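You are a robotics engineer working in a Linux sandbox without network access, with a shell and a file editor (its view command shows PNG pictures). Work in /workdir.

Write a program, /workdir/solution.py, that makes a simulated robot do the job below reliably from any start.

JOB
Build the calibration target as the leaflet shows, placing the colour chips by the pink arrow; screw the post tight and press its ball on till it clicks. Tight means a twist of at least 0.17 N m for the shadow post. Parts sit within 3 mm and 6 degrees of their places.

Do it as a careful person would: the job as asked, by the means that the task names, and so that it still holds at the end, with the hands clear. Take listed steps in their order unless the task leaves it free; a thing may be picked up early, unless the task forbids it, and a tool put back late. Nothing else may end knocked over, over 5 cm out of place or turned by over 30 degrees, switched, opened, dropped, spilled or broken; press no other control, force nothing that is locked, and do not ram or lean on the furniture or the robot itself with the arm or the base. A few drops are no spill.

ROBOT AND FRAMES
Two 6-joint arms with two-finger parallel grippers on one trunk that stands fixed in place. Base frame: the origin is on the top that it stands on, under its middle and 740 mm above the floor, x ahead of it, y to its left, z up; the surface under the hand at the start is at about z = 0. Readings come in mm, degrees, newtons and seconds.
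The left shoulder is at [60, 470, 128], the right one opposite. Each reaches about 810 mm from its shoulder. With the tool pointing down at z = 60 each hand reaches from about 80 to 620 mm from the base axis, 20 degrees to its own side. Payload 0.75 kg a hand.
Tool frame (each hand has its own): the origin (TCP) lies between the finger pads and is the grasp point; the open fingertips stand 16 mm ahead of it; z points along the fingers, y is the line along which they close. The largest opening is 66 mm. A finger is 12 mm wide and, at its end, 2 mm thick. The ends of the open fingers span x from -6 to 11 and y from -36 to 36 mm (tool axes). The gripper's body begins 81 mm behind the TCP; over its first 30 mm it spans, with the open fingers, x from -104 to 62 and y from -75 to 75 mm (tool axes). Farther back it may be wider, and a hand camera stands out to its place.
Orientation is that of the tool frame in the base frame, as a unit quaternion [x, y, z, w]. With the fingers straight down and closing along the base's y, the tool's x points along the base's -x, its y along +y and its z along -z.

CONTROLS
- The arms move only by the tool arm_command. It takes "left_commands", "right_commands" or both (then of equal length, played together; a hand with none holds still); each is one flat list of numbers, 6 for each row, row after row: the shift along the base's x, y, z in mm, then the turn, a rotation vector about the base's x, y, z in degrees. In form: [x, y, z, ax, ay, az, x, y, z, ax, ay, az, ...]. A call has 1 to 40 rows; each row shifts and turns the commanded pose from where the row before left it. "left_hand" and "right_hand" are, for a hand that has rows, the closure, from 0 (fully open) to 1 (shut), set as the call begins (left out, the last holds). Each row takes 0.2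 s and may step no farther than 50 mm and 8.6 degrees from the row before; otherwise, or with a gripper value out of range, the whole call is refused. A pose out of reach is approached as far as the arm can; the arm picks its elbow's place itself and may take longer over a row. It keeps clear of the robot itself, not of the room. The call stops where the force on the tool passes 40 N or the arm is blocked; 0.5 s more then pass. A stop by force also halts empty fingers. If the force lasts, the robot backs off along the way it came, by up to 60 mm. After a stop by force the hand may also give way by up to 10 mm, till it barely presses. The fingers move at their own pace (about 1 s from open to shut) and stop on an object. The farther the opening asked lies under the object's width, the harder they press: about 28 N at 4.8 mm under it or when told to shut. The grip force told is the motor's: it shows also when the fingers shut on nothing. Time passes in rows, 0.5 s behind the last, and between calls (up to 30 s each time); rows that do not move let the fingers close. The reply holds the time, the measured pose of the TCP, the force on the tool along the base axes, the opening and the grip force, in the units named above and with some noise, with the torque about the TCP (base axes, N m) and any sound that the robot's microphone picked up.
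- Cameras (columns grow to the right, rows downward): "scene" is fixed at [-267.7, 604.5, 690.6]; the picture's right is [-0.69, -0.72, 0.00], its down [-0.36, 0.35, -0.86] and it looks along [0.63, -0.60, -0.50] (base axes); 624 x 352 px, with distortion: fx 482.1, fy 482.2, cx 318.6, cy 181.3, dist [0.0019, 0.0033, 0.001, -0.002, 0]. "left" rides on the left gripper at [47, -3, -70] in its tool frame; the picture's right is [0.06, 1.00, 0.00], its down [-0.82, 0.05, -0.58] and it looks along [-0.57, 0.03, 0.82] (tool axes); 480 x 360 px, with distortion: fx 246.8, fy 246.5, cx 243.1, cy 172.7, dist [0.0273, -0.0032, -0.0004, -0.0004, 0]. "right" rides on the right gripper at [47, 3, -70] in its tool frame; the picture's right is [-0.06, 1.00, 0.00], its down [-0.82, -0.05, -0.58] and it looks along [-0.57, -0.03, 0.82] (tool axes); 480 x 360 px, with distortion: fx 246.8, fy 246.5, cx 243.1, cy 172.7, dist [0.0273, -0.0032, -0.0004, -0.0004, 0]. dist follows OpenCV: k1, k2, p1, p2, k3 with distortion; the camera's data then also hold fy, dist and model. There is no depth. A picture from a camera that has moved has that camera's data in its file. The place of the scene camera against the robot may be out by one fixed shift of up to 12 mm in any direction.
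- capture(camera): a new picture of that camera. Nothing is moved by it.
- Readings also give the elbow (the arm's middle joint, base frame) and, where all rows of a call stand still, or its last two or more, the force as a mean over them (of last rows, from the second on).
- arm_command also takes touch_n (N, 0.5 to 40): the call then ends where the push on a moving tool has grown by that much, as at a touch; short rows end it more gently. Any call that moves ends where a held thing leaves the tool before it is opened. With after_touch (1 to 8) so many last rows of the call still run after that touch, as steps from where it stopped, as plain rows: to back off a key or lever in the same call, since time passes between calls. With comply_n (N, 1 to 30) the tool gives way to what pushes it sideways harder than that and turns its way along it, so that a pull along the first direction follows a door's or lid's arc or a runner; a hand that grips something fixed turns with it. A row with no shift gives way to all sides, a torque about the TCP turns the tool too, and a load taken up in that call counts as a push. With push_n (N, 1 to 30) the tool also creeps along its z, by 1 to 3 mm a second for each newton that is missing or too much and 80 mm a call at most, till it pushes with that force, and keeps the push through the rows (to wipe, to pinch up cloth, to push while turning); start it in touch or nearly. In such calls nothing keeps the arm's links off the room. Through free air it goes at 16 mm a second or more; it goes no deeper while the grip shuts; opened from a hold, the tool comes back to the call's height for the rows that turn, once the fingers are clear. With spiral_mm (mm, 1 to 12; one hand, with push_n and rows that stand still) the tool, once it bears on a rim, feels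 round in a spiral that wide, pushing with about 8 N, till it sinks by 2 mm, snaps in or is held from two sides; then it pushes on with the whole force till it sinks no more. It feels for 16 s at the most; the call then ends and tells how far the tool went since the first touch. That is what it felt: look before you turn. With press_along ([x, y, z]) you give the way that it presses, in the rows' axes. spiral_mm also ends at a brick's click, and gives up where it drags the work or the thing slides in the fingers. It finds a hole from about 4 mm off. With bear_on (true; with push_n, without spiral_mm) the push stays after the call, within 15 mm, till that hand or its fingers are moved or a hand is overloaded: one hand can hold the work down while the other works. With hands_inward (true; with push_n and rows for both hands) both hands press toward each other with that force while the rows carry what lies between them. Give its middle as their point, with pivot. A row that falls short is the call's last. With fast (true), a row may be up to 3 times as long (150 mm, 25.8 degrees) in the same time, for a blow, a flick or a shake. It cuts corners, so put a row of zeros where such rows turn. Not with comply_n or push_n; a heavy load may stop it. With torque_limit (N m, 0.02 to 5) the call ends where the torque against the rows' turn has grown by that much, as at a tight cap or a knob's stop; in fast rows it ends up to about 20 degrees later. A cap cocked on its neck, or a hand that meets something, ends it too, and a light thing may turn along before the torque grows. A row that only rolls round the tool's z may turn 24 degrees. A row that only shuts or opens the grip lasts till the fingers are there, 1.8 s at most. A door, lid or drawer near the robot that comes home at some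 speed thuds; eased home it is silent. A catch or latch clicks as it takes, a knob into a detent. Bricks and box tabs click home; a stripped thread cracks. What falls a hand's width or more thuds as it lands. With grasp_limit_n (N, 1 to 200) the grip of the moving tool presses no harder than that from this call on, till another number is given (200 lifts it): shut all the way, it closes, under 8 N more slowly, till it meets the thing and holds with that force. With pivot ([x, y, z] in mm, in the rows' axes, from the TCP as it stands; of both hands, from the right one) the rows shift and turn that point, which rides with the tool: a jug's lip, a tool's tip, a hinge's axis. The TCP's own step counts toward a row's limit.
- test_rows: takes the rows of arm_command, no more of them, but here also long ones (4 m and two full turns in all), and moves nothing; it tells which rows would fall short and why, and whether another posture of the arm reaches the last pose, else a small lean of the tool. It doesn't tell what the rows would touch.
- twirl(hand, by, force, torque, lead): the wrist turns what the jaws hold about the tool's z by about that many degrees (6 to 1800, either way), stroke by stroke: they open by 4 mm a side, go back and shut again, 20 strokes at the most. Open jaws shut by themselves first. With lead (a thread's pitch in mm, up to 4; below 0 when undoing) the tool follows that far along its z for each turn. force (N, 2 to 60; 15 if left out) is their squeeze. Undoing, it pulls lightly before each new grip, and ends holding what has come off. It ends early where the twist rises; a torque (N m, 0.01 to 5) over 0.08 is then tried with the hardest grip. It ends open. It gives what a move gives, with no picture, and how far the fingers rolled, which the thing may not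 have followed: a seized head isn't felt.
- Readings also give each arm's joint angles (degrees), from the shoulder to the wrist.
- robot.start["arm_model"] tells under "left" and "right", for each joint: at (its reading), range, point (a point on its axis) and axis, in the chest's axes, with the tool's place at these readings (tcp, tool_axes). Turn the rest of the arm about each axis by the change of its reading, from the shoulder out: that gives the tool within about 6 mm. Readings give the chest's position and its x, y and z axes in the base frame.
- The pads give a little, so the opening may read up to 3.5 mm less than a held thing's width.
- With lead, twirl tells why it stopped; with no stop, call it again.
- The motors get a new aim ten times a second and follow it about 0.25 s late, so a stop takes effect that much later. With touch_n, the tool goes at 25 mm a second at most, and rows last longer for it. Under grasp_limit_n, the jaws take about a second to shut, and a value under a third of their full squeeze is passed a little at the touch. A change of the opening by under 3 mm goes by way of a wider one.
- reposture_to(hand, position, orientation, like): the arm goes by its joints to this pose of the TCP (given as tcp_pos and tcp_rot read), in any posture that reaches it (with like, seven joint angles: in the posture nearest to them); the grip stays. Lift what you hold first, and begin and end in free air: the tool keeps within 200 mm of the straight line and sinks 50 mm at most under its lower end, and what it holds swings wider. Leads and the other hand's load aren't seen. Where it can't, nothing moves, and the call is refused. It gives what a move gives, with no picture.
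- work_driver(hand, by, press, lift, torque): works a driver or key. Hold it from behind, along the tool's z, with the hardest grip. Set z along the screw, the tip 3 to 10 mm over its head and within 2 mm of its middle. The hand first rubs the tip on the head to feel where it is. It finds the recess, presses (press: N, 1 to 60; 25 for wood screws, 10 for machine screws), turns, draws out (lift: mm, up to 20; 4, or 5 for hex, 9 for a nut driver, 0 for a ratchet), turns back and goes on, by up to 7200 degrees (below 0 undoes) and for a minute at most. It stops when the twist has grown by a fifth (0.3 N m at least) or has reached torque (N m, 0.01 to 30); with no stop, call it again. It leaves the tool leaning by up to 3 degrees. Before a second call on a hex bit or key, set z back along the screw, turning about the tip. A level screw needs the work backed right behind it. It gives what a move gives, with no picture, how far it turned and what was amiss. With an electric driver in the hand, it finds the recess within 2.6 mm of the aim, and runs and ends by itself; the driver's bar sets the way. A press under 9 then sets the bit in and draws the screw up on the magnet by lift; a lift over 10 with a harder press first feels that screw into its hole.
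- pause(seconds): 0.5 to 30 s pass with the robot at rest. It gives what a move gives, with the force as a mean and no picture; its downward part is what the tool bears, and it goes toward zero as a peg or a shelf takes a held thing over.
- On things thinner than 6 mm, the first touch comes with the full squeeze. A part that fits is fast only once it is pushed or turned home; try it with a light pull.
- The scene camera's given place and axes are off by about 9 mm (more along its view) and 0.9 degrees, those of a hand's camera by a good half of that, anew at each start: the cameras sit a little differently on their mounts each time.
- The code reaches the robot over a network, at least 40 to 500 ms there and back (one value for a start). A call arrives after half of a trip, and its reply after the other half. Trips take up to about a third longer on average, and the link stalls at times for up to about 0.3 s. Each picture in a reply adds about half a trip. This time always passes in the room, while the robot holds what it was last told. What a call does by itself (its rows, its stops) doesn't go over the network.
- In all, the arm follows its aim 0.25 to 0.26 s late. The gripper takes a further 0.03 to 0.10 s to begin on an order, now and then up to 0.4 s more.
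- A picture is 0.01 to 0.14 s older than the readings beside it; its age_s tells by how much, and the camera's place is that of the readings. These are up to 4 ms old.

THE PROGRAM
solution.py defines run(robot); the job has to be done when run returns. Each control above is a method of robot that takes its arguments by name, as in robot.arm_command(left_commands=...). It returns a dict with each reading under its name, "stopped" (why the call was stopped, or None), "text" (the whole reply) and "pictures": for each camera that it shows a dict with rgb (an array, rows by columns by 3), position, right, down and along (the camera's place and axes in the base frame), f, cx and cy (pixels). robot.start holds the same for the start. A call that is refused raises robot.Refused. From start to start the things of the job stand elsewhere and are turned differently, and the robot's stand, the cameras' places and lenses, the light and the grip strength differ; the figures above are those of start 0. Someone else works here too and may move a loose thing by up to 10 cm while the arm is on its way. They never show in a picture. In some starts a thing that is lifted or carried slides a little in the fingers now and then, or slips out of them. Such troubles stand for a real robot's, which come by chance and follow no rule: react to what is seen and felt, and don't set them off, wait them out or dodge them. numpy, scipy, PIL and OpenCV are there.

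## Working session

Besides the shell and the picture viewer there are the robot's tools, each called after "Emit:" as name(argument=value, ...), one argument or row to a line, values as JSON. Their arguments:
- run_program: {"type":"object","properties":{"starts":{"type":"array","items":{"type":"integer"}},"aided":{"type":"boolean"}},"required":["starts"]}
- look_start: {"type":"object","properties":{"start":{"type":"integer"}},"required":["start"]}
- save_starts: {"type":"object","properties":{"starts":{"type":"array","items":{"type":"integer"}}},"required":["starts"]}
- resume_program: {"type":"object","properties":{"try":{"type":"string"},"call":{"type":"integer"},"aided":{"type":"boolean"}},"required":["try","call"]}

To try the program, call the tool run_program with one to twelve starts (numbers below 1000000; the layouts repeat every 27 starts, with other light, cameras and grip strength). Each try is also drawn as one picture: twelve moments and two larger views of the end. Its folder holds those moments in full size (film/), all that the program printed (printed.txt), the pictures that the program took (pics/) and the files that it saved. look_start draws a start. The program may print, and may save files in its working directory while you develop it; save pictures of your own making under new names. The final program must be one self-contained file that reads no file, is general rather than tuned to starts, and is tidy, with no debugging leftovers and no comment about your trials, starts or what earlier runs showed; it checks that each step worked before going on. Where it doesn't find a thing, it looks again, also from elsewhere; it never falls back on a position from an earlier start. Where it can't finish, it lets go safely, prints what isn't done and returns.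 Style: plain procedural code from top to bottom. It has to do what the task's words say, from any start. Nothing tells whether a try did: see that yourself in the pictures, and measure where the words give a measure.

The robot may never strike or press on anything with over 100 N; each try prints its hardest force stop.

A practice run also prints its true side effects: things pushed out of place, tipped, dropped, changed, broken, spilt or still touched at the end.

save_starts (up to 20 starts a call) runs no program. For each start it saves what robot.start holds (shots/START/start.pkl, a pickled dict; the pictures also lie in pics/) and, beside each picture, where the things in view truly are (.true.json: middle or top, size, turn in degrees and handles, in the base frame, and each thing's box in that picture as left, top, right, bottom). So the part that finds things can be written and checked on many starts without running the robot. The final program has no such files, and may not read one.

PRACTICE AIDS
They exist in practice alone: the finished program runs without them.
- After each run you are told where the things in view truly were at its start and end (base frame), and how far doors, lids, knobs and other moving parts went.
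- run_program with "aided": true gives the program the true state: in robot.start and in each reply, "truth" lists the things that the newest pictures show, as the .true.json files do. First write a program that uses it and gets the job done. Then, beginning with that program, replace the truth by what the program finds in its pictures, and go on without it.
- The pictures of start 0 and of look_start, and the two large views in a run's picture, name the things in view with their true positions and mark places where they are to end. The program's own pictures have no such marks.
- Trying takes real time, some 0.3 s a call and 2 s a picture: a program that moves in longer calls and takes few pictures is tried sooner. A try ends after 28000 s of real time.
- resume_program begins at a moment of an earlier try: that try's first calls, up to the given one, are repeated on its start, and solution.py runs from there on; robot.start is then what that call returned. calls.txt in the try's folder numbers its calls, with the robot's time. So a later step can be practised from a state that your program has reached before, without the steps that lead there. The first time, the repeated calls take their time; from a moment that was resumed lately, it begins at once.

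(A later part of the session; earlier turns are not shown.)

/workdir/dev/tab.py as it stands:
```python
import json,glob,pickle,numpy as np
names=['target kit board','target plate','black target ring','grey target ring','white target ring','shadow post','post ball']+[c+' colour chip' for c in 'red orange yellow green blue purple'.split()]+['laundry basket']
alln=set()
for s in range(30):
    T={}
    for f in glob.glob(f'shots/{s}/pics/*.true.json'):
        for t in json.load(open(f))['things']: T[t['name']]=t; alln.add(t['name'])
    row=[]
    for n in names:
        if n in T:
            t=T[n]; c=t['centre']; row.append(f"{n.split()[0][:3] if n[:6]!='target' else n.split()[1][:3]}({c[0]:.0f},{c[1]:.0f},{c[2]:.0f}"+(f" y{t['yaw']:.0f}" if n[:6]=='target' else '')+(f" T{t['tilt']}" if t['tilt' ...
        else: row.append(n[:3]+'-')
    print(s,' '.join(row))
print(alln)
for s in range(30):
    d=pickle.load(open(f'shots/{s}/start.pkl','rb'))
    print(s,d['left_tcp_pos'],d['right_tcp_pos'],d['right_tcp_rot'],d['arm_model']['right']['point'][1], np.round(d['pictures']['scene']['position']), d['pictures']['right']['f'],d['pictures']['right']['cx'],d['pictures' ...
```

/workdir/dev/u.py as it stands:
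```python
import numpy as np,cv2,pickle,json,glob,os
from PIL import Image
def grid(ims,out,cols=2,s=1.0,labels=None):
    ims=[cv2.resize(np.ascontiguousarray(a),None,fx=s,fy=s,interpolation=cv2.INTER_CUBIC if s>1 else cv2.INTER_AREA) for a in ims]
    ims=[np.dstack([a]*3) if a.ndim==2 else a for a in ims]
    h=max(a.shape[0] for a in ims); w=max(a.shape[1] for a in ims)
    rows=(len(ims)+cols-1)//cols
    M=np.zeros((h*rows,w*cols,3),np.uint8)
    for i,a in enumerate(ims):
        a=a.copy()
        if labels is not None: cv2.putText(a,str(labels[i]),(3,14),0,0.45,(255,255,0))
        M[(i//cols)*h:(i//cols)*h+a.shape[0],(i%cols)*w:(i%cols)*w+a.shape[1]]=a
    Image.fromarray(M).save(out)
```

```bash
cd /workdir && cat src/40_parts.py src/50_search.py && cat dev/off.py dev/rec.py dev/build.sh
```

```text
# ---------------------------------------------------------------- the parts and their shapes
#
# A part's frame has its origin at the part's middle and its z up as the part is fitted.

RINGS = {"black ring": (13.9, 4.3), "grey ring": (21.4, 14.35), "white ring": (29.0, 21.8)}
CHIP_POCKETS = {"yellow chip": 4, "orange chip": 0, "red chip": 2, "purple chip": 5, "blue chip": 3, "green chip": 1}
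HUES = {"red chip": 2, "orange chip": 22, "yellow chip": 47, "green chip": 124, "blue chip": 223,
        "purple chip": 272, "ball": 44}
ORDER = [*RINGS, *CHIP_POCKETS, "post", "ball"]
CHIP_SECTIONS = [(11.0, -8.5), (11.0, 7.0), (9.5, 8.5)]
POST_SECTIONS = [(12.1, -31.5, -19.5), (5.0, -19.5, 24.5), (2.8, 24.5, 31.5)]
BALL_RADIUS = 11.0
HALF_HEIGHT = {"ring": 6.5, "chip": 8.5, "post": 31.5, "ball": 10.0}


def kind_of(name):
    return name.split()[-1]


def rim_edges(radius, z, count, eye=None):
    """Points of a circle about z; given the eye, only of the half that faces it."""
    out = circle(count)
    rows = edge_rows(out * radius + UP * z, np.cross(UP, out), out, 0)
    return rows if eye is None else rows[(unit(eye - rows[:, :3]) * out).sum(1) > 0.25]


def flank_edges(radius, bottom, top, count, eye, sign=0):
    bearing, spread = np.arctan2(eye[1], eye[0]), np.arccos(min(radius / norm(eye[:2]), 1))
    rows = []
    for angle in (bearing - spread, bearing + spread):
        out = np.array([np.cos(angle), np.sin(angle), 0])
        rows.append(edge_rows(out * radius + np.outer(np.linspace(bottom, top, count + 2)[1:-1], UP), UP, out, sign))
    return np.vstack(rows)


def ring_outline(eye, outer, inner):
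    near = np.copysign(HALF_HEIGHT["ring"], eye[2])
    rows = [rim_edges(outer, near, 32), rim_edges(inner, near, 12 if inner < 10 else 24), rim_edges(outer, -near, 16, eye)]
    if norm(eye[:2]) > 0.5 * abs(eye[2]):
        rows.append(flank_edges(outer, -near, near, 2, eye))
    return np.vstack(rows)


def post_outline(eye):
    (knob, foot, shoulder), (shaft, _, neck), (peg, _, top) = POST_SECTIONS
    rows = np.vstack([rim_edges(knob, shoulder, 24), rim_edges(knob, foot, 20, eye)])
    toward = unit(eye - rows[:, :3])
    nearest = np.clip(-(rows[:, :2] * toward[:, :2]).sum(1) / (toward[:, :2] ** 2).sum(1), 0, 50)
    rows = rows[norm(rows[:, :2] + nearest[:, None] * toward[:, :2], axis=1) > shaft + 1]
    return np.vstack([rows, flank_edges(shaft, shoulder + 4, neck, 12, eye, 1), rim_edges(peg - 0.6, top, 8)])


def ball_outline(eye):
    toward = unit(eye)
    across = unit(np.cross(toward, np.eye(3)[np.abs(toward).argmin()]))
    out = circle(28) @ np.array([across, np.cross(toward, across), toward])
    lean = BALL_RADIUS / norm(eye)
    return edge_rows(BALL_RADIUS * (out * np.sqrt(1 - lean ** 2) + toward * lean), np.cross(toward, out), out, 0)


def chip_edges():
    """Points along a chip's edges, with the edge's direction and the normals of its two faces."""
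    normals = [-UP] + [unit(np.array([z1 - z0, 0, half0 - half1]))
                       for (half0, z0), (half1, z1) in zip(CHIP_SECTIONS[:-1], CHIP_SECTIONS[1:])] + [UP]
    rows = [[half, y, z, 0, 1, 0, *below, *above] for (half, z), below, above in zip(CHIP_SECTIONS, normals, normals[1:])
            for y in np.linspace(-7.5, 7.5, 6)]
    rows += [[11, 11, z, 0, 0, 1, 1, 0, 0, 0, 1, 0] for z in np.linspace(-5, 4.5, 4)]
    return np.vstack([np.reshape(rows, (-1, 4, 3)) @ turn([0, 0, 90 * side]).T for side in range(4)])


CHIP_EDGES = chip_edges()


def chip_outline(eye):
    facing = np.einsum("ij,ikj->ik", eye - CHIP_EDGES[:, 0], CHIP_EDGES[:, 2:]) > 0
    edges = CHIP_EDGES[facing.any(1)]
    return edge_rows(edges[:, 0], edges[:, 1], edges[:, 2] + edges[:, 3], 0)


def outline_of(name):
    if name in RINGS:
        return lambda eye: ring_outline(eye, *RINGS[name])
    return {"chip": chip_outline, "post": post_outline, "ball": ball_outline}[kind_of(name)]


def hull_of(name):
    """Points that span a part."""
    if name in RINGS:
        sections = [(RINGS[name][0], z) for z in (-6.5, 6.5)]
    elif name == "post":
        sections = [(radius, z) for radius, bottom, top in POST_SECTIONS for z in (bottom, top)]
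    elif name == "ball":
        sections = [(np.sqrt(BALL_RADIUS ** 2 - z ** 2), z) for z in (-9, -5, 0, 4, 8, 10.8)]
    else:
        return box_corners(11, 11, -8.5, 8.5)
    return np.vstack([circle(16) * radius + UP * z for radius, z in sections])


# ---------------------------------------------------------------- what stands on the table

def find_board(w, views):
    """The blue-grey board as a pose and half sizes, with its x away from the robot."""
    points = table_grid(2.0, BOARD_TOP)
    blueness = mosaic(views, [np.log((view["colour"] + 5) / w["white"]) @ [-1, 0, 1] for view in views], points)
    mask = cv2.morphologyEx(np.uint8(cv2.GaussianBlur(blueness, (0, 0), 1) > 0.055), cv2.MORPH_OPEN, np.ones((17, 17)))
    contours = cv2.findContours(mask, cv2.RETR_EXTERNAL, cv2.CHAIN_APPROX_SIMPLE)[0]
    if not contours:
        raise Unfinished("the kit's board was not found")
    cells = max(contours, key=cv2.contourArea)[:, 0]
    middle, _, angle = cv2.minAreaRect(np.float32(points[cells[:, 1], cells[:, 0], :2]))
    rough = yawed((angle + 45) % 90 - 45, [*middle, BOARD_TOP])
    rows = []
    for side, (out, length) in enumerate([BOARD_HALF, BOARD_HALF[::-1]] * 2):
        axes = turn([0, 0, 90 * side])
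        rows.append(edge_rows(grid([out], np.linspace(-length, length, 22)[1:-1], [0]).reshape(-1, 3) @ axes.T,
                              axes[:, 1], axes[:, 0], 0))
    w["board"] = fit_outline(views, rough, lambda eye: np.vstack(rows), [10, 10, 0.1, 0.01, 0.01, 2], (9, 6, 4, 3))[0]


def box_distance(local, half):
    beyond = np.abs(local) - half
    return norm(np.maximum(beyond, 0), axis=-1) + np.minimum(beyond.max(-1), 0)


def cylinder_distance(local, radius, bottom, top):
    flat = np.stack([norm(local[..., :2], axis=-1), local[..., 2] - (bottom + top) / 2], -1)
    return box_distance(flat, [radius, (top - bottom) / 2])


def beyond_plate(local):
    return (local @ (circle(6) @ turn([0, 0, 30])).T).max(-1) - PLATE_APOTHEM


def surface(w, points):
    """The height of the table, the board or the plate at some points."""
    on_board = box_distance(apply(inv(w["board"]), points)[..., :2], BOARD_HALF) < 0
    local = apply(inv(w["plate"]), points)
    return np.where(beyond_plate(local) < 0, points[..., 2] - local[..., 2], on_board * BOARD_TOP)


def room_distance(w, points):
    """Distance to the leaflet behind the board, the basket beside it and the robot's own stands."""
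    local = apply(inv(w["board"]), points) - [0, 0, -BOARD_TOP]
    leaflet = (BOARD_HALF[0] + 18 - local[..., 0]) * 0.89 + local[..., 2] * 0.45
    basket = box_distance(local - [135, BOARD_HALF[1] + 240, 0], [150, 220, 76])
    laundry = box_distance(local - [135, BOARD_HALF[1] + 240, 0], [120, 190, 135])
    from_shoulder = points - w["arm"]["points"][0] * [1, 1, 0]
    return np.min([leaflet, basket, laundry, cylinder_distance(from_shoulder, 95, -20, 15),
                   cylinder_distance(from_shoulder, 60, 0, 170), cylinder_distance(points, 50, 0, 600)], axis=0)


def part_distance(name, place, points):
    local = apply(inv(place), points)
    if name == "ball":
        return norm(local, axis=-1) - BALL_RADIUS
    if name == "post":
        return np.min([cylinder_distance(local, *section) for section in POST_SECTIONS], axis=0)
    return cylinder_distance(local, RINGS[name][0], -6.5, 6.5) if name in RINGS else box_distance(local, [11, 11, 8.5])


def clearance(w, points, ignoring=None):
    """Distance from points to the nearest thing, the part to be ignored and the held one apart."""
    local = apply(inv(w["plate"]), points)
    beyond = beyond_plate(local)
    frames = np.maximum(np.maximum(beyond + 3, 44 - norm(local[..., :2], axis=-1)), local[..., 2] - FRAME_HEIGHT)
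    distances = [points[..., 2], box_distance(apply(inv(w["board"]), points) + [0, 0, 20], [*BOARD_HALF, 20]),
                 np.maximum(beyond, local[..., 2]), frames, cylinder_distance(local, 4, 0, STUD_HEIGHT),
                 room_distance(w, points) - 3]
    distances += [part_distance(name, place, points) - 1 for name, place in w["parts"].items()
                  if name not in (ignoring, w["held"])]
    return np.min(distances, axis=0)


# ---------------------------------------------------------------- finding the parts

def colour_mask(w, view, name):
    hue, saturation, value = cv2.split(cv2.cvtColor(np.float32(view["colour"] / w["white"]), cv2.COLOR_RGB2HSV))
    width = 9 if HUES[name] < 60 else 20
    return (np.abs((hue - HUES[name] + 180) % 360 - 180) < width) & (saturation > (0.45 if width < 10 else 0.3)) & (value > 0.08)


def orientations(name, tilts):
    """A spread of the ways a part can be turned, with its axis at each of the tilts."""
    if name == "ball":
        return [np.eye(3)]
    spins = range(0, 90, 15) if kind_of(name) == "chip" else [0]
    return [turn(tilt * about) @ turn([0, 0, spin]) for tilt in tilts
            for about in circle(int(min(tilt / 2.4, 20)) or 1) for spin in spins]


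def resting_height(name, axes):
    return -(hull_of(name) @ axes[2]).min()


def peaks(score, points, count, apart=22):
    found = []
    for _ in range(count):
        best = np.unravel_index(score.argmax(), score.shape)
        found.append((score[best], points[best]))
        score = np.where(norm(points - points[best], axis=-1) < apart, -1, score)
    return found


def likely_spots(w, views, name, near=None, within=1e9):
    """The places where a part most likely is, by its colour or else by its outline."""
    points = table_grid(2.0 if name in HUES else 3.0, BOARD_TOP)
    points[..., 2] = surface(w, points) + 8
    allowed = room_distance(w, points) > 3
    if near is not None:
        allowed &= norm(points[..., :2] - near[:2], axis=-1) < within
    for other, place in w["parts"].items():
        if other != name and other in w["placed"]:
            allowed &= norm(points[..., :2] - place[:2, 3], axis=-1) > 8
    if name in HUES:
        share = mosaic(views, [colour_mask(w, view, name) for view in views], points)
        score = cv2.GaussianBlur(share, (0, 0), 3.5) - cv2.GaussianBlur(share, (0, 0), 14)
        return [spot for value, spot in peaks(score * allowed, points, 3) if value > 0.12]
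    score = np.zeros(allowed.shape)
    for i, j in np.mgrid[:len(points):16, :points.shape[1]:16].reshape(2, -1).T:
        tile = np.s_[i:i + 16, j:j + 16]
        spots = points[tile].reshape(-1, 3)
        shown = best_views(views, spots.mean(0), 2) if allowed[tile].any() else []
        uneven = np.ptp(surface(w, spots.mean(0) + 45 * circle(8))) > 5
        tilts = [0] + ([30] if uneven and name in RINGS else []) + ([83] if name == "post" and near is not None else [])
        for axes in orientations(name, tilts) if shown else []:
            raised_spots = spots + UP * (resting_height(name, axes) - 8)
            if name in RINGS and axes[2, 2] < 0.99:
                raised_spots[:, 2] = spots[:, 2].min() + 6
            match = match_outline(shown, outline_of(name), axes, raised_spots) - 0.03 * (axes[2, 2] < 0.99)
            score[tile] = np.maximum(score[tile], match.reshape(score[tile].shape))
    return [spot for value, spot in peaks(score * allowed, points, 5, 16) if value > 0.15]


def pose_at(w, views, name, spot):
    """The pose that fits a part best near a spot, and how well it fits."""
    views = best_views(views, spot)
    if not views:
        return None, 0.0
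    outline, starts = outline_of(name), []
    steps = np.arange(-7.5, 8, 2.5)
    floors = np.unique(np.round(surface(w, spot + np.vstack([12 * circle(6), [0, 0, 0]])) / 5) * 5)
    tilts = {"ring": (0, 14, 27, 40), "chip": (0, 17, 33, 57, 73, 90), "post": (0, 20, 70, 83), "ball": (0,)}[kind_of(name)]
    for axes in orientations(name, tilts):
        heights = floors + resting_height(name, axes)
        if name == "ball":
            heights = np.r_[heights, heights + 2]
        points = grid(spot[0] + steps, spot[1] + steps, heights).reshape(-1, 3)
        match = match_outline(views, outline, axes, points)
        starts.append((match.max(), pose(axes, points[match.argmax()])))
    starts.sort(key=lambda start: -start[0])
    lying = {"chip": 90, "post": 83}.get(kind_of(name), 0)
    best = (None, 0.0)
    resting = [next(place for _, place in starts if abs(tilt_of(place) - tilt) < 1) for tilt in sorted({0, lying})]
    for index, start in enumerate(resting + [place for _, place in starts[:3]]):
        loose = index >= len(resting)
        spread = [4, 4, 2, 10, 10, 10] if loose else [4, 4, 1.5, 0.3, 0.3, 10]
        place, share, count = fit_outline(views, start, outline, spread, (4, 3, 2, 2))
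        share = share * count / (count + 4) - 0.06 * loose
        if share > best[1]:
            best = (place, share)
    return best


def is_gold(w, views, place):
    """Tells the gold ball from the yellow chip by its deeper colour."""
    values = []
    for view in best_views(views, place[:3, 3]):
        colour = sample(view["colour"], project(view, place[:3, 3] + grid(*[(-5, 0, 5)] * 3).reshape(-1, 3))) / w["white"]
        values += list(1 - colour.min(1) / (colour.max(1) + 1e-6))
    return np.median(values) > 0.74


def find_part(w, views, name, near=None, within=1e9):
    """A part's pose as these views show it, or None, and how well it fits."""
    best = (None, 0.0)
    for spot in likely_spots(w, views, name, near, within):
        place, share = pose_at(w, views, name, spot)
        if place is not None and name in ("ball", "yellow chip") and is_gold(w, views, place) != (name == "ball"):
            share -= 0.15
        if share > best[1]:
            best = (place, share)
    return best
import sys,glob,json,pickle,os,re
sys.path.insert(0,'/workdir/dev')
from u import grid as montage
from PIL import Image
for _f in sorted(glob.glob('/workdir/src/[0-8]*.py')): exec(compile(open(_f).read(),_f,'exec'))
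np.set_printoptions(precision=2,suppress=True,linewidth=200,legacy='1.25')
def note(*a,**k): pass
def load_pic(f):
    p=json.load(open(f[:-4]+'.json')); p['rgb']=np.array(Image.open(f).convert('RGB')); return p
class Fake:
    def __init__(s,start): s.start=start; s.pic=None
    def capture(s,camera): return {'pictures':{'right':s.pic}}
def truth_of(s):
    T={}
    for f in glob.glob(f'/workdir/shots/{s%27}/pics/*.true.json'):
        for t in json.load(open(f))['things']: T[t['name']]=t
    return T
def world006(d):
    s=int(d.split('start')[-1]); start=pickle.load(open(f'/workdir/shots/{s}/start.pkl','rb'))
    r=Fake(start); w=new_world(r); views=[]
    for f in sorted(glob.glob(d+'/pics/*_right.png'))[1:]:
        r.pic=load_pic(f)
        tool=reported_camera(r.pic)@inv(w['nominal_mount']); w['joints']=reach(dict(w,offsets=np.zeros(6),level=np.eye(4)),tool[None])[0][0]
        v=look(w); v['rgb']=r.pic['rgb']; v['name']=os.path.basename(f)[:3]; views.append(v)
    w['finger_mount']=w['mount']=mount_from_fingers(w,views[:6])
    find_plate(w,[locate_view(w,v) for v in views[:6]])
    S=[]
    for v in views[6:14]:
        place,_=plate_in_view(locate_view(w,v),w['plate'])
        if place is not None:
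            S.append((v['joints'],inv(v['camera'])@nearest_sixth(place,w['plate']))); solve_calibration(w,S)
    views=[locate_view(w,v) for v in views]
    w['plate']=turn_to_arrow(views[6:14],w['plate'])
    px=[project(v,apply(w['plate'],32*circle(12))) for v in views[6:14]]
    w['white']=np.median(np.vstack([sample(v['colour'],a[is_free(v['free'],a)]) for v,a in zip(views[6:14],px)]),axis=0)
    T=truth_of(s); c=np.array(T['target plate']['centre'],float)
    return w,views,T
def draw(view,place,outline,img=None,s=4,half=40,centre=None):
    rows=outline(apply(inv(place),view['camera'][:3,3])); px=project(view,apply(place,rows[:,:3]))
    c=np.round(project(view,place[:3,3] if centre is None else centre)).astype(int)
    im=np.pad(view['rgb'] if img is None else img,((200,200),(200,200),(0,0)))
    c=np.clip(c,-100,[560,440])
    crop=cv2.resize(im[c[1]-half+200:c[1]+half+200,c[0]-half+200:c[0]+half+200],None,fx=s,fy=s,interpolation=cv2.INTER_CUBIC)
    for p,ok in zip(px,is_free(view['free'],px)):
        q=((p-c+half+0.5)*s-0.5); cv2.circle(crop,(int(round(q[0])),int(round(q[1]))),1,(255,0,0) if ok else (0,0,255),-1)
    return crop

TN={'black ring':'black target ring','grey ring':'grey target ring','white ring':'white target ring','post':'shadow post','ball':'post ball',**{n:n.replace(' chip',' colour chip') for n in CHIP_POCKETS}}


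# ---- development recorder
import pickle as _pk, time as _tm, traceback as _tb
np.set_printoptions(precision=2,suppress=True,linewidth=200,legacy='1.25')
def _slim(out):
    out=dict(out)
    if out.get('pictures'): out['pictures']={c:{k:v for k,v in p.items() if k!='rgb'} for c,p in out['pictures'].items()}
    return out
_LOG=[]; _NOTES=[]
def note(kind,**kw): _NOTES.append((len(_LOG)-1,kind,_pk.loads(_pk.dumps(kw))))
class _Rec:
    def __init__(s,r):
        s._r=r; s.start=r.start; s.Refused=r.Refused; s.log=_LOG; _LOG.append(('start',{},_slim(r.start)))
    def __getattr__(s,n):
        f=getattr(s._r,n)
        def g(**kw):
            out=f(**kw); s.log.append((n,kw,_slim(out)))
            if out.get('stopped'): print('   [stopped]',len(s.log)-1,n,out['stopped'][:150])
            for line in out.get('text','').split('\n'):
                if 'sound' in line or 'heard' in line or 'out of reach' in line: print('   [text]',len(s.log)-1,line[:200])
            return out
        return g
_run=run
def run(robot):
    r=_Rec(robot); t=_tm.process_time()
    try: _run(r)
    except Exception: print(_tb.format_exc()[-1500:])
    finally:
        _pk.dump((_LOG,_NOTES),open('log.pkl','wb'))
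        print('cpu',round(_tm.process_time()-t,1),'calls',len(r.log)-1)
#!/bin/bash
# build.sh main.py : development build
cd /workdir; cat src/[0-8]*.py $1 dev/rec.py > solution.py; python3 -m py_compile solution.py && wc -l solution.py
```

```bash
cd /workdir && ls runs runs/*/ | head -120; cat dev/exp4.py dev/exp1.py dev/v1.py dev/u.py; python3 dev/tab.py
```

```text
runs:
003_start13
004_start0
005_start10
005_start3
005_start4
005_start7
006_start12
006_start13
006_start14
006_start18
006_start22
006_start5
007_start13
007_start5
008_start13
009_start4
010_start4

runs/003_start13/:
pics

runs/004_start0/:
calls.txt
film
film.png
log.pkl
pics
printed.txt
solution.py

runs/005_start10/:
calls.txt
film
film.png
log.pkl
pics
printed.txt
solution.py

runs/005_start3/:
calls.txt
film
film.png
log.pkl
pics
printed.txt
solution.py

runs/005_start4/:
calls.txt
film
film.png
log.pkl
pics
printed.txt
solution.py

runs/005_start7/:
calls.txt
film
film.png
log.pkl
pics
printed.txt
solution.py

runs/006_start12/:
calls.txt
film
film.png
pics
printed.txt
solution.py

runs/006_start13/:
calls.txt
film
film.png
pics
printed.txt
solution.py

runs/006_start14/:
calls.txt
film
film.png
pics
printed.txt
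solution.py

runs/006_start18/:
calls.txt
film
film.png
pics
printed.txt
solution.py

runs/006_start22/:
calls.txt
film
film.png
pics
printed.txt
solution.py

runs/006_start5/:
calls.txt
film
film.png
pics
printed.txt
solution.py

runs/007_start13/:
calls.txt
film
film.png
pics

def run(robot):
    w=new_world(robot); arm=w['arm']
    T=pose(hand_down(0),(400,-470,150))
    take_reading(w,robot.reposture_to(hand='right',position=[float(x) for x in T[:3,3]],orientation=[float(x) for x in Rotation.from_matrix(T[:3,:3]).as_quat()]))
    def go(d,tag,n=1):
        send(w,[np.r_[d,0,0,0]]*n); note('go',tag=tag,d=np.array(d)*n,q=w['joints'],p=w['reply']['right_tcp_pos'])
    go([0,5,0],'pre',3)
    for k in range(6): go([0,0,0],'zero')
    for k in range(22): go([0,0.3,0],'y')
    go([0,0,-5],'pre',3)
    for k in range(4): go([0,0,0],'zero')
    for k in range(22): go([0,0,-0.3],'z')
    for k in range(8): go([0,0,-0.3],'z5',5)

def run(robot):
    w=new_world(robot)
    truth={t['name']:t for t in robot.start['truth']}
    park_left_arm(w)
    views=survey(w)
    w['finger_mount']=w['mount']=mount_from_fingers(w,views)
    print('mount',to_six(w['mount']))
    print('plate',find_plate(w,[locate_view(w,v) for v in views]),to_six(w['plate']))
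    print('cal',calibrate(w),'off',w['offsets'],'mount',to_six(w['mount']),'level',to_six(w['level']),'plate',to_six(w['plate']),truth['target plate'])
    print('calls',len(robot.log))
    for name,t in truth.items():
        if not any(k in name for k in ('ring','chip','post')): continue
        c=np.array(t['centre']); out=c[:2]-[60,-470]; b=np.degrees(np.arctan2(out[1],out[0])); r=norm(out)
        sets=[(b,0,0,190),(b+70,0,0,160),(b-60,0,0,170)] if 230<r<540 else [(b,22,0,190),(b,28,15,170)] if r>=540 else [(b+150,5,0,190),(b+100,0,0,170)]
        n=0
        for yaw,pitch,roll,d in sets:
            T=aimed_at(w,c,d+(50 if name=='shadow post' else 0),yaw,pitch,roll,27)
            if reach(w,T[None])[1][0]<2 or n==2: continue
            if T[0,3]>470 and abs(yaw)<60 and pitch<10: continue
            travel(w,T); e=to_six(inv(T)@true_tool(w)); n+=1
            if name.startswith(('red','blue','black')):
                s=[e]
                for k in range(2): glide(w,T); s.append(to_six(inv(T)@true_tool(w)))
                print(name,[ (round(norm(x[:3]),1),round(norm(x[3:]),1)) for x in s])
            look(w); robot.log[-1][2]['note']=name
import sys; sys.path.insert(0,'dev')
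from u import *
d=sys.argv[1]; fs=sorted(glob.glob(d+'/pics/*_right.png'))
a,b=int(sys.argv[2]),int(sys.argv[3]); fs=fs[a:b]
grid([np.array(Image.open(f).convert('RGB')) for f in fs],'dev/a.png',int(sys.argv[4]) if len(sys.argv)>4 else 4,float(sys.argv[5]) if len(sys.argv)>5 else 1.0,[os.path.basename(f)[:3] for f in fs])
import numpy as np,cv2,pickle,json,glob,os
from PIL import Image
def grid(ims,out,cols=2,s=1.0,labels=None):
    ims=[cv2.resize(np.ascontiguousarray(a),None,fx=s,fy=s,interpolation=cv2.INTER_CUBIC if s>1 else cv2.INTER_AREA) for a in ims]
    ims=[np.dstack([a]*3) if a.ndim==2 else a for a in ims]
    h=max(a.shape[0] for a in ims); w=max(a.shape[1] for a in ims)
    rows=(len(ims)+cols-1)//cols
    M=np.zeros((h*rows,w*cols,3),np.uint8)
    for i,a in enumerate(ims):
        a=a.copy()
        if labels is not None: cv2.putText(a,str(labels[i]),(3,14),0,0.45,(255,255,0))
        M[(i//cols)*h:(i//cols)*h+a.shape[0],(i%cols)*w:(i%cols)*w+a.shape[1]]=a
    Image.fromarray(M).save(out)
0 kit(360,-232,8 y-90) pla(297,-223,30 y165) bla(504,-250,17) gre(508,-447,17) whi(331,-518,15 T18) sha(449,-279,42) pos(411,-497,20) red(497,12,19) ora(360,12,19) yel(288,87,9) gre(506,-52,19) blu(311,-35,19) pur(230,-29,19) lau(490,288,38)
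1 kit(360,-232,8 y-90) pla(371,-252,30 y164) bla(235,-533,7) gre(152,-186,7) whi(456,-446,17) sha(211,-353,42) pos(196,-451,10) red(382,-3,19) ora(296,76,9) yel(254,88,9) gre(443,-40,19) blu(330,-31,19) pur(193,-17,11 T90) lau(490,288,38)
2 kit(360,-232,8 y-90) pla(272,-187,30 y68) bla(478,-358,17) gre(338,-524,13 T18) whi(254,-490,17) sha(340,-385,42) pos(318,-341,20) red(339,37,19) ora(311,83,9) yel(191,44,9) gre(428,-100,19) blu(247,-28,19) pur(166,-28,9) lau(490,288,38)
3 kit(360,-232,8 y-90) pla(360,-187,30 y-90) bla(326,-439,17) gre(460,-518,14 T23) whi(256,-370,17) sha(418,-423,42) pos(285,-486,20) red(430,13,19) ora(385,2,19) yel(267,45,19) gre(467,-33,19) blu(299,-45,19) pur(195,-66,9) lau(490,288,38)
4 kit(360,-232,8 y-90) pla(392,-188,30 y-159) bla(328,-519,13 T34) gre(195,-366,12 T17) whi(408,-399,17) sha(501,-495,42) pos(474,-362,20) red(402,39,19) ora(336,-7,19) yel(232,-21,19) gre(430,-47,19) blu(386,-52,19) pur(243,-102,19) lau(490,288,38)
5 kit(360,-232,8 y-90) pla(360,-187,30 y-90) bla(204,-228,13 T36) gre(107,-327,7) whi(471,-383,17) sha(386,-335,42) pos(186,-122,10) red(411,36,19) ora(329,5,19) yel(243,45,19) gre(430,-47,19) blu(350,-47,19) pur(216,-32,19) lau(490,287,38)
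6 kit(360,-232,8 y-90) pla(360,-187,30 y-90) bla(341,-404,17) gre(483,-353,17) whi(395,-497,17) sha(406,-331,42) pos(178,-136,10) red(366,1,19) ora(322,18,19) yel(229,69,9) gre(413,-39,19) blu(280,-33,19) pur(190,-88,11 T90) lau(490,288,38)
7 kit(360,-232,8 y-90) pla(360,-187,30 y-90) bla(491,-464,17) gre(163,-372,7) whi(272,-381,17) sha(333,-540,32) pos(184,-425,10) red(481,-21,19) ora(347,29,19) yel(297,100,9) gre(401,-40,19) blu(350,-47,19) pur(270,-47,19) lau(490,287,38)
8 kit(360,-232,8 y-90) pla(384,-262,30 y157) bla(204,-200,14 T40) gre(142,-298,7) whi(497,-443,17) sha(304,-511,42) pos(240,-486,20) red(430,13,19) ora(336,35,19) yel(299,106,9) gre(471,-21,19) blu(337,-77,19) pur(242,-41,19) lau(490,287,38)
9 kit(357,-247,8 y-90) pla(357,-202,30 y-90) bla(248,-472,17) gre(298,-381,17) whi(468,-420,17) sha(211,-390,42) pos(173,-145,10) red(482,28,19) ora(305,112,9) yel(241,73,9) gre(460,-48,19) blu(374,5,19) pur(199,-42,15 T34) lau(490,288,38)
10 kit(360,-232,8 y-90) pla(360,-187,30 y-90) bla(305,-446,17) gre(478,-467,17) whi(216,-457,17) sha(281,-493,42) pos(444,-398,20) red(436,42,19) ora(302,58,14 T30) yel(232,24,19) gre(426,-26,19) blu(248,-38,19) pur(176,-61,9) lau(490,288,38)
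11 kit(354,-235,8 y-92) pla(355,-190,30 y-92) bla(486,-411,17) gre(188,-186,12 T16) whi(368,-500,17) sha(373,-380,42) pos(226,-392,20) red(492,10,19) ora(310,23,19) yel(247,66,9) gre(395,-36,19) blu(350,-49,19) pur(222,-13,19) lau(490,288,38)
12 kit(360,-232,8 y-90) pla(297,-222,30 y71) bla(497,-342,17) gre(402,-402,17) whi(297,-525,13 T14) sha(222,-456,42) pos(412,-544,10 T146) red(396,43,19) ora(312,95,9) yel(208,64,9) gre(490,-4,19) blu(350,-47,19) pur(273,-3,19) lau(490,287,38)
13 kit(360,-232,8 y-90) pla(394,-194,30 y136) bla(135,-171,7) gre(203,-247,14 T22) whi(452,-413,17) sha(493,-488,42) pos(254,-458,20) red(488,-25,19) ora(355,-7,19) yel(257,110,9) gre(430,-47,19) blu(350,-47,19) pur(270,-47,19) lau(490,288,38)
14 kit(356,-233,8 y-91) pla(180,-245,26 y24 T5) bla(460,-144,17) gre(486,-300,17) whi(399,-413,17) sha(372,-178,42) pos(412,-314,20) red(397,-27,19) ora(350,13,19) yel(308,1,19) gre(500,-104,19) blu(349,-47,19) pur(279,-83,19) lau(490,287,38)
15 kit(360,-232,8 y-90) pla(360,-187,30 y-90) bla(498,-453,17) gre(205,-162,15 T24) whi(322,-401,17) sha(245,-448,42) pos(392,-499,20) red(505,15,19) ora(389,-29,19) yel(309,4,19) gre(430,-47,19) blu(350,-47,19) pur(270,-47,19) lau(490,288,38)
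16 kit(360,-232,8 y-90) pla(360,-187,30 y-90) bla(434,-523,12 T25) gre(497,-367,17) whi(137,-326,7) sha(234,-483,42) pos(182,-79,10) red(443,-3,19) ora(277,67,9) yel(249,21,19) gre(430,-47,19) blu(350,-47,19) pur(212,-127,19) lau(490,287,38)
17 kit(360,-232,8 y-90) pla(360,-187,30 y-90) bla(327,-540,7) gre(281,-354,17) whi(189,-312,12 T12) sha(352,-398,42) pos(280,-442,20) red(426,33,19) ora(350,13,19) yel(226,68,11 T90) gre(430,-47,19) blu(375,-35,19) pur(335,-27,19) lau(490,287,38)
18 kit(355,-233,8 y-90) pla(355,-188,30 y-90) bla(199,-292,14 T39) gre(305,-507,17) whi(272,-347,17) sha(486,-384,42) pos(455,-508,20) red(425,34,19) ora(347,36,19) yel(230,73,11 T90) gre(426,-49,19) blu(237,-44,19) pur(168,-5,9) lau(490,287,38)
19 kit(360,-232,8 y-90) pla(360,-187,30 y-90) bla(303,-536,7) gre(356,-464,17) whi(480,-447,17) sha(194,-236,32) pos(179,-394,10) red(410,32,19) ora(350,13,19) yel(231,83,9) gre(490,-7,19) blu(377,-32,19) pur(307,-40,19) lau(490,288,38)
20 kit(360,-232,8 y-90) pla(309,-217,30 y-88) bla(322,-402,17) gre(245,-469,17) whi(402,-495,17) sha(461,-328,42) pos(469,-430,20) red(430,13,19) ora(350,13,19) yel(308,36,19) gre(388,-3,19) blu(350,-47,19) pur(178,-13,9) lau(490,287,38)
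21 kit(350,-243,8 y-90) pla(214,-204,30 y24) bla(474,-490,17) gre(439,-174,17) whi(211,-375,17) sha(232,-464,42) pos(363,-540,10) red(421,2,19) ora(314,84,9) yel(242,100,9) gre(398,-53,19) blu(302,-63,19) pur(184,-35,11 T90) lau(490,287,38)
22 kit(360,-232,8 y-90) pla(209,-203,28 y-132 T6) bla(202,-447,13 T32) gre(369,-393,17) whi(475,-434,17) sha(416,-532,32) pos(213,-352,20) red(447,18,19) ora(385,39,19) yel(265,85,9) gre(438,-99,19) blu(358,-24,19) pur(187,-36,11 T90) lau(490,287,38)
23 kit(360,-232,8 y-90) pla(360,-187,30 y-90) bla(503,-124,17) gre(207,-351,16 T28) whi(379,-466,17) sha(271,-342,42) pos(323,-405,20) red(356,33,19) ora(307,12,19) yel(190,50,9) gre(411,-31,19) blu(334,-37,19) pur(216,-75,19) lau(490,288,38)
24 kit(360,-232,8 y-90) pla(360,-187,30 y-90) bla(292,-494,17) gre(392,-518,14 T23) whi(263,-386,17) sha(493,-463,42) pos(484,-333,20) red(486,15,19) ora(408,11,19) yel(273,60,14 T28) gre(430,-47,19) blu(323,-43,19) pur(217,-71,19) lau(490,287,38)
25 kit(360,-232,8 y-90) pla(360,-187,30 y-90) bla(469,-351,17) gre(174,-297,7) whi(397,-370,17) sha(254,-502,42) pos(217,-399,20) red(403,22,19) ora(312,-4,19) yel(294,45,19) gre(457,-31,19) blu(350,-47,19) pur(191,-46,9) lau(490,288,38)
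26 kit(360,-232,8 y-90) pla(360,-187,30 y-90) bla(214,-277,17) gre(249,-506,17) whi(507,-479,17) sha(196,-345,32) pos(396,-501,20) red(433,-31,19) ora(360,26,19) yel(294,62,13 T35) gre(507,-75,19) blu(350,-47,19) pur(270,-47,19) lau(490,288,38)
27 kit(360,-232,8 y-90) pla(297,-223,30 y165) bla(504,-250,17) gre(508,-447,17) whi(331,-518,15 T18) sha(449,-279,42) pos(411,-497,20) red(497,12,19) ora(360,12,19) yel(288,87,9) gre(506,-52,19) blu(311,-35,19) pur(230,-29,19) lau(490,288,38)
28 kit(360,-232,8 y-90) pla(371,-252,30 y164) bla(235,-533,7) gre(152,-186,7) whi(456,-446,17) sha(211,-353,42) pos(196,-451,10) red(382,-3,19) ora(296,76,9) yel(254,88,9) gre(443,-40,19) blu(330,-31,19) pur(193,-17,11 T90) lau(490,287,38)
29 kit(360,-232,8 y-90) pla(272,-187,30 y68) bla(478,-358,17) gre(338,-524,13 T18) whi(254,-490,17) sha(340,-385,42) pos(318,-341,20) red(339,37,19) ora(311,83,9) yel(191,44,9) gre(428,-100,19) blu(247,-28,19) pur(166,-28,9) lau(490,288,38)
{'white target ring', 'green colour chip', 'grey target ring', 'shadow post', 'target plate', 'orange colour chip', 'purple colour chip', 'post ball', 'laundry basket', 'red colour chip', 'orange t-shirt', 'yellow colour chip', 'leaflet', 'blue t-shirt', 'black target ring', 'blue colour chip', 'target kit board'}
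0 [396.2, 468.5, 296.1] [264.9, -392.3, 303.8] [0.0, 1.0, -0.004, -0.008] [60.0, -470.0, 0.0] [-268.  604.  691.] 246.8 243.1 172.7
1 [395.7, 471.7, 264.0] [257.1, -382.6, 271.6] [-0.001, 1.0, -0.003, -0.008] [60.0, -470.0, 0.0] [-250.  496.  820.] 246.8 243.1 172.7
2 [394.1, 470.1, 202.4] [341.6, -422.5, 322.1] [0.0, 1.0, -0.003, -0.008] [60.0, -470.0, 0.0] [-218.  398.  948.] 246.8 243.1 172.7
3 [396.2, 471.2, 270.5] [329.1, -343.9, 276.9] [-0.003, 1.0, -0.004, -0.008] [60.0, -470.0, 0.0] [-181.  551.  900.] 246.8 243.1 172.7
4 [394.5, 469.7, 201.9] [276.8, -378.7, 348.7] [0.0, 1.0, -0.003, -0.007] [60.0, -470.0, 0.0] [-162.  601.  816.] 246.8 243.1 172.7
5 [287.2, 17.9, 220.8] [395.9, -407.2, 281.6] [0.001, 1.0, -0.003, -0.01] [60.0, -470.0, 0.0] [-226.  428. 1062.] 246.8 243.1 172.7
6 [394.6, 468.9, 202.0] [267.2, -363.8, 348.8] [0.0, 1.0, -0.003, -0.007] [60.0, -470.0, 0.0] [-278.  521.  815.] 246.8 243.1 172.7
7 [395.0, 468.7, 202.2] [288.3, -303.6, 343.1] [-0.002, 1.0, -0.005, -0.007] [60.0, -470.0, 0.0] [-129.  781. 1120.] 246.8 243.1 172.7
8 [287.9, 0.2, 223.8] [320.4, -372.5, 249.1] [-0.001, 1.0, -0.004, -0.008] [60.0, -470.0, 0.0] [  -26. -1202.   771.] 246.8 243.1 172.7
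9 [394.3, 471.0, 202.1] [322.8, -331.9, 317.2] [-0.001, 1.0, -0.004, -0.008] [60.0, -470.0, 0.0] [-133.  546.  894.] 246.8 243.1 172.7
10 [394.5, 471.7, 202.2] [283.9, -389.7, 337.1] [-0.001, 1.0, -0.004, -0.007] [60.0, -470.0, 0.0] [-142.  466.  990.] 246.8 243.1 172.7
11 [395.9, 469.8, 275.7] [273.1, -417.5, 283.4] [0.0, 1.0, -0.002, -0.009] [60.0, -470.0, 0.0] [-60. 518. 930.] 246.8 243.1 172.7
12 [396.0, 469.8, 256.4] [323.5, -393.5, 263.7] [0.0, 1.0, -0.003, -0.009] [60.0, -470.0, 0.0] [-215.  455.  920.] 246.8 243.1 172.7
13 [287.3, 5.0, 221.9] [336.8, -294.1, 225.5] [-0.003, 1.0, -0.005, -0.008] [60.0, -470.0, 0.0] [ 104. -902.  601.] 246.8 243.1 172.7
14 [395.6, 470.2, 249.5] [287.8, -432.9, 256.9] [-0.001, 1.0, -0.001, -0.007] [60.0, -470.0, 0.0] [-85. 592. 886.] 246.8 243.1 172.7
15 [287.5, 9.2, 221.0] [262.4, -375.7, 287.2] [-0.001, 1.0, -0.003, -0.009] [60.0, -470.0, 0.0] [-144. -646.  756.] 246.8 243.1 172.7
16 [396.0, 468.4, 265.0] [292.5, -441.9, 271.6] [0.0, 1.0, -0.002, -0.007] [60.0, -470.0, 0.0] [-242.  629.  801.] 246.8 243.1 172.7
17 [394.4, 469.5, 202.1] [281.0, -310.8, 351.6] [-0.001, 1.0, -0.005, -0.007] [60.0, -470.0, 0.0] [-170.  612.  794.] 246.8 243.1 172.7
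18 [287.4, 6.6, 220.6] [297.4, -294.7, 311.6] [-0.002, 1.0, -0.005, -0.008] [60.0, -470.0, 0.0] [-46. 313. 782.] 246.8 243.1 172.7
19 [394.3, 469.1, 202.0] [317.4, -409.6, 331.6] [0.0, 1.0, -0.002, -0.008] [60.0, -470.0, 0.0] [-36. 503. 934.] 246.8 243.1 172.7
20 [394.7, 469.4, 202.4] [285.0, -306.8, 340.6] [-0.001, 1.0, -0.005, -0.006] [60.0, -470.0, 0.0] [-104.  536.  936.] 246.8 243.1 172.7
21 [394.8, 470.0, 202.2] [289.0, -302.9, 342.1] [-0.002, 1.0, -0.005, -0.008] [60.0, -470.0, 0.0] [-83. 501. 944.] 246.8 243.1 172.7
22 [395.6, 471.0, 247.3] [325.4, -401.6, 254.5] [-0.001, 1.0, -0.003, -0.009] [60.0, -470.0, 0.0] [-50. 585. 894.] 246.8 243.1 172.7
23 [395.6, 471.4, 260.9] [319.6, -365.0, 266.9] [-0.002, 1.0, -0.003, -0.008] [60.0, -470.0, 0.0] [-201.  622.  768.] 246.8 243.1 172.7
24 [394.5, 471.7, 202.4] [306.5, -458.2, 313.0] [-0.001, 1.0, 0.0, -0.007] [60.0, -470.0, 0.0] [-212.  533.  849.] 246.8 243.1 172.7
25 [394.8, 469.2, 202.1] [340.0, -455.6, 337.1] [0.0, 1.0, -0.002, -0.008] [60.0, -470.0, 0.0] [-249.  593.  714.] 246.8 243.1 172.7
26 [288.1, -3.7, 221.1] [303.6, -288.2, 295.9] [-0.002, 1.0, -0.005, -0.007] [60.0, -470.0, 0.0] [-233.  398. 1078.] 246.8 243.1 172.7
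27 [396.0, 468.6, 289.6] [328.4, -472.5, 297.3] [-0.001, 1.0, 0.0, -0.009] [60.0, -470.0, 0.0] [-187.  420.  921.] 246.8 243.1 172.7
28 [287.9, -3.1, 222.8] [290.8, -436.3, 298.7] [-0.001, 1.0, -0.002, -0.008] [60.0, -470.0, 0.0] [-161.  297.  682.] 246.8 243.1 172.7
29 [288.4, -2.8, 222.1] [360.2, -418.6, 310.1] [-0.001, 1.0, -0.003, -0.01] [60.0, -470.0, 0.0] [-186.  366.  584.] 246.8 243.1 172.7
```

View /workdir/start0/pics/000_scene.png

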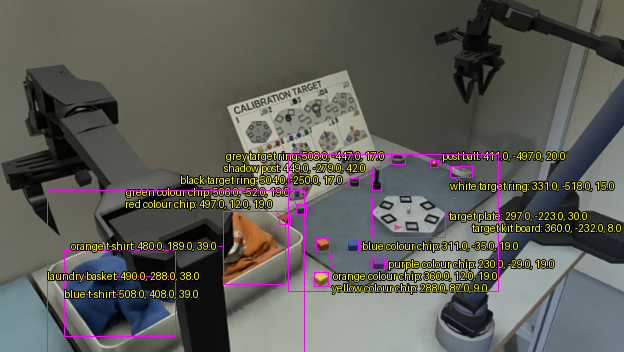

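View /workdir/start0/pics/000_right.png

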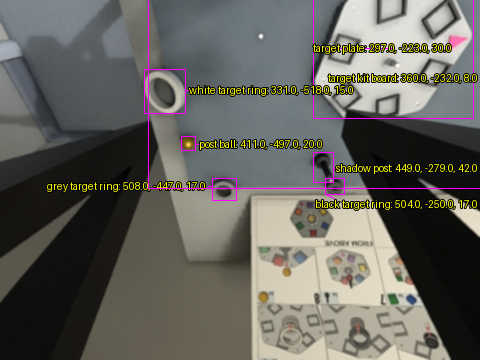

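```bash
cd /workdir && cat shots/7/pics/000_right.true.json | head -c 1500; echo; cat runs/010_start4/calls.txt | head -5; python3 - <<'E'
import pickle
L,N=pickle.load(open('runs/010_start4/log.pkl','rb'))
print(L[3][2]['text']); print(L[3][2].keys()); print(L[0][2]['arm_model']['right']['range'])
E
```

```text
{"time_s": 0.0, "things": [{"name": "target plate", "centre": [360.0, -187.0, 30.0], "size": [180.0, 159.0, 40.0], "yaw": -90.0, "tilt": 0, "foot_top_z": [10.0, 50.0], "box": [263, 11, 387, 129]}, {"name": "black target ring", "centre": [491.0, -464.0, 17.0], "size": [28.0, 28.0, 13.0], "yaw": 98.0, "tilt": 0, "foot_top_z": [10.0, 23.0], "box": [158, 150, 175, 166]}, {"name": "grey target ring", "centre": [163.0, -372.0, 7.0], "size": [43.0, 43.0, 13.0], "yaw": 94.0, "tilt": 0, "foot_top_z": [0.0, 13.0]}, {"name": "white target ring", "centre": [272.0, -381.0, 17.0], "size": [58.0, 58.0, 13.0], "yaw": -55.0, "tilt": 0, "foot_top_z": [10.0, 23.0], "box": [163, -9, 208, 44]}, {"name": "red colour chip", "centre": [481.0, -21.0, 19.0], "size": [22.0, 22.0, 17.0], "yaw": -165.0, "tilt": 0, "foot_top_z": [10.0, 27.0]}, {"name": "orange colour chip", "centre": [347.0, 29.0, 19.0], "size": [22.0, 22.0, 17.0], "yaw": 120.0, "tilt": 0, "foot_top_z": [10.0, 27.0], "box": [466, 43, 492, 69]}, {"name": "yellow colour chip", "centre": [297.0, 100.0, 9.0], "size": [22.0, 22.0, 17.0], "yaw": -112.0, "tilt": 0, "foot_top_z": [0.0, 17.0]}, {"name": "green colour chip", "centre": [401.0, -40.0, 19.0], "size": [22.0, 22.0, 17.0], "yaw": -97.0, "tilt": 0, "foot_top_z": [10.0, 27.0], "box": [403, 88, 427, 106]}, {"name": "blue colour chip", "centre": [350.0, -47.0, 19.0], "size": [22.0, 22.0, 17.0], "yaw": -96.0, "tilt": 0, "foot_top_z": [10.0, 27.0], "box": [409, 53, 436, 72]}, {"name":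 "purple 
1 1.6 s reposture_to
2 2.9 s arm_command
3 3.8 s arm_command
4 4.9 s arm_command
5 5.9 s arm_command
t: 3.8
left_tcp_pos: [394.7, 470.1, 201.9]
left_tcp_rot: [-0.001, 1.0, 0.003, -0.01]
left_force: [-0.6, 0.9, 0.1]
left_mean force: [-0.18, 0.41, 0.07]
left_ft_torque: [0.0, 0.04, -0.02]
left_finger_gap: 66.0
left_grip_force: 0.1
left_joint angles: [0.2, -3.7, 0.0, 99.4, -0.3, 85.5, 0.3]
left_elbow: [100.0, 469.9, 430.9]
right_tcp_pos: [398.5, -457.0, 147.3]
right_tcp_rot: [0.001, 1.0, -0.001, -0.006]
right_force: [-1.0, -0.4, 1.2]
right_mean force: [-0.42, -0.45, 1.19]
right_ft_torque: [0.0, 0.0, 0.07]
right_finger_gap: 66.0
right_grip_force: 0.0
right_joint angles: [2.2, -1.3, 0.0, 107.2, 0.0, 74.8, 2.3]
right_elbow: [112.9, -467.8, 428.9]
right joints allow a turn about the tool's z of: [170.0, -170.0]
chest position: [0.1, -0.2, 127.9]
chest axes: [[1.0, 0.0, 0.0], [0.0, 1.0, 0.0], [0.0, 0.0, 1.0]]
dict_keys(['stopped', 'text', 't', 'left_tcp_pos', 'left_tcp_rot', 'left_force', 'left_mean force', 'left_ft_torque', 'left_finger_gap', 'left_grip_force', 'left_joint angles', 'left_elbow', 'right_tcp_pos', 'right_tcp_rot', 'right_force', 'right_mean force', 'right_ft_torque', 'right_finger_gap', 'right_grip_force', 'right_joint angles', 'right_elbow', "right joints allow a turn about the tool's z of", 'chest position', 'chest axes', 'pictures'])
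[[-175.0, 175.0], [-104.0, 70.0], [0.0, 0.0], [2.0, 178.0], [-175.0, 175.0], [-105.0, 126.0], [-175.0, 175.0]]
```

```bash
cd /workdir && ls runs/006_start12/film | head -20; python3 - <<'E'
from PIL import Image
import glob
for f in sorted(glob.glob('/workdir/runs/006_start12/film/*'))[:3]: print(f,Image.open(f).size)
print(Image.open('/workdir/runs/006_start12/film.png').size)
E
```

```text
00_0s.png
01_14s.png
02_25s.png
03_30s.png
04_41s.png
05_54s.png
06_72s.png
07_86s.png
08_98s.png
09_104s.png
10_120s.png
11_128s.png
/workdir/runs/006_start12/film/00_0s.png (640, 400)
/workdir/runs/006_start12/film/01_14s.png (640, 400)
/workdir/runs/006_start12/film/02_25s.png (640, 400)
(1280, 1000)
```

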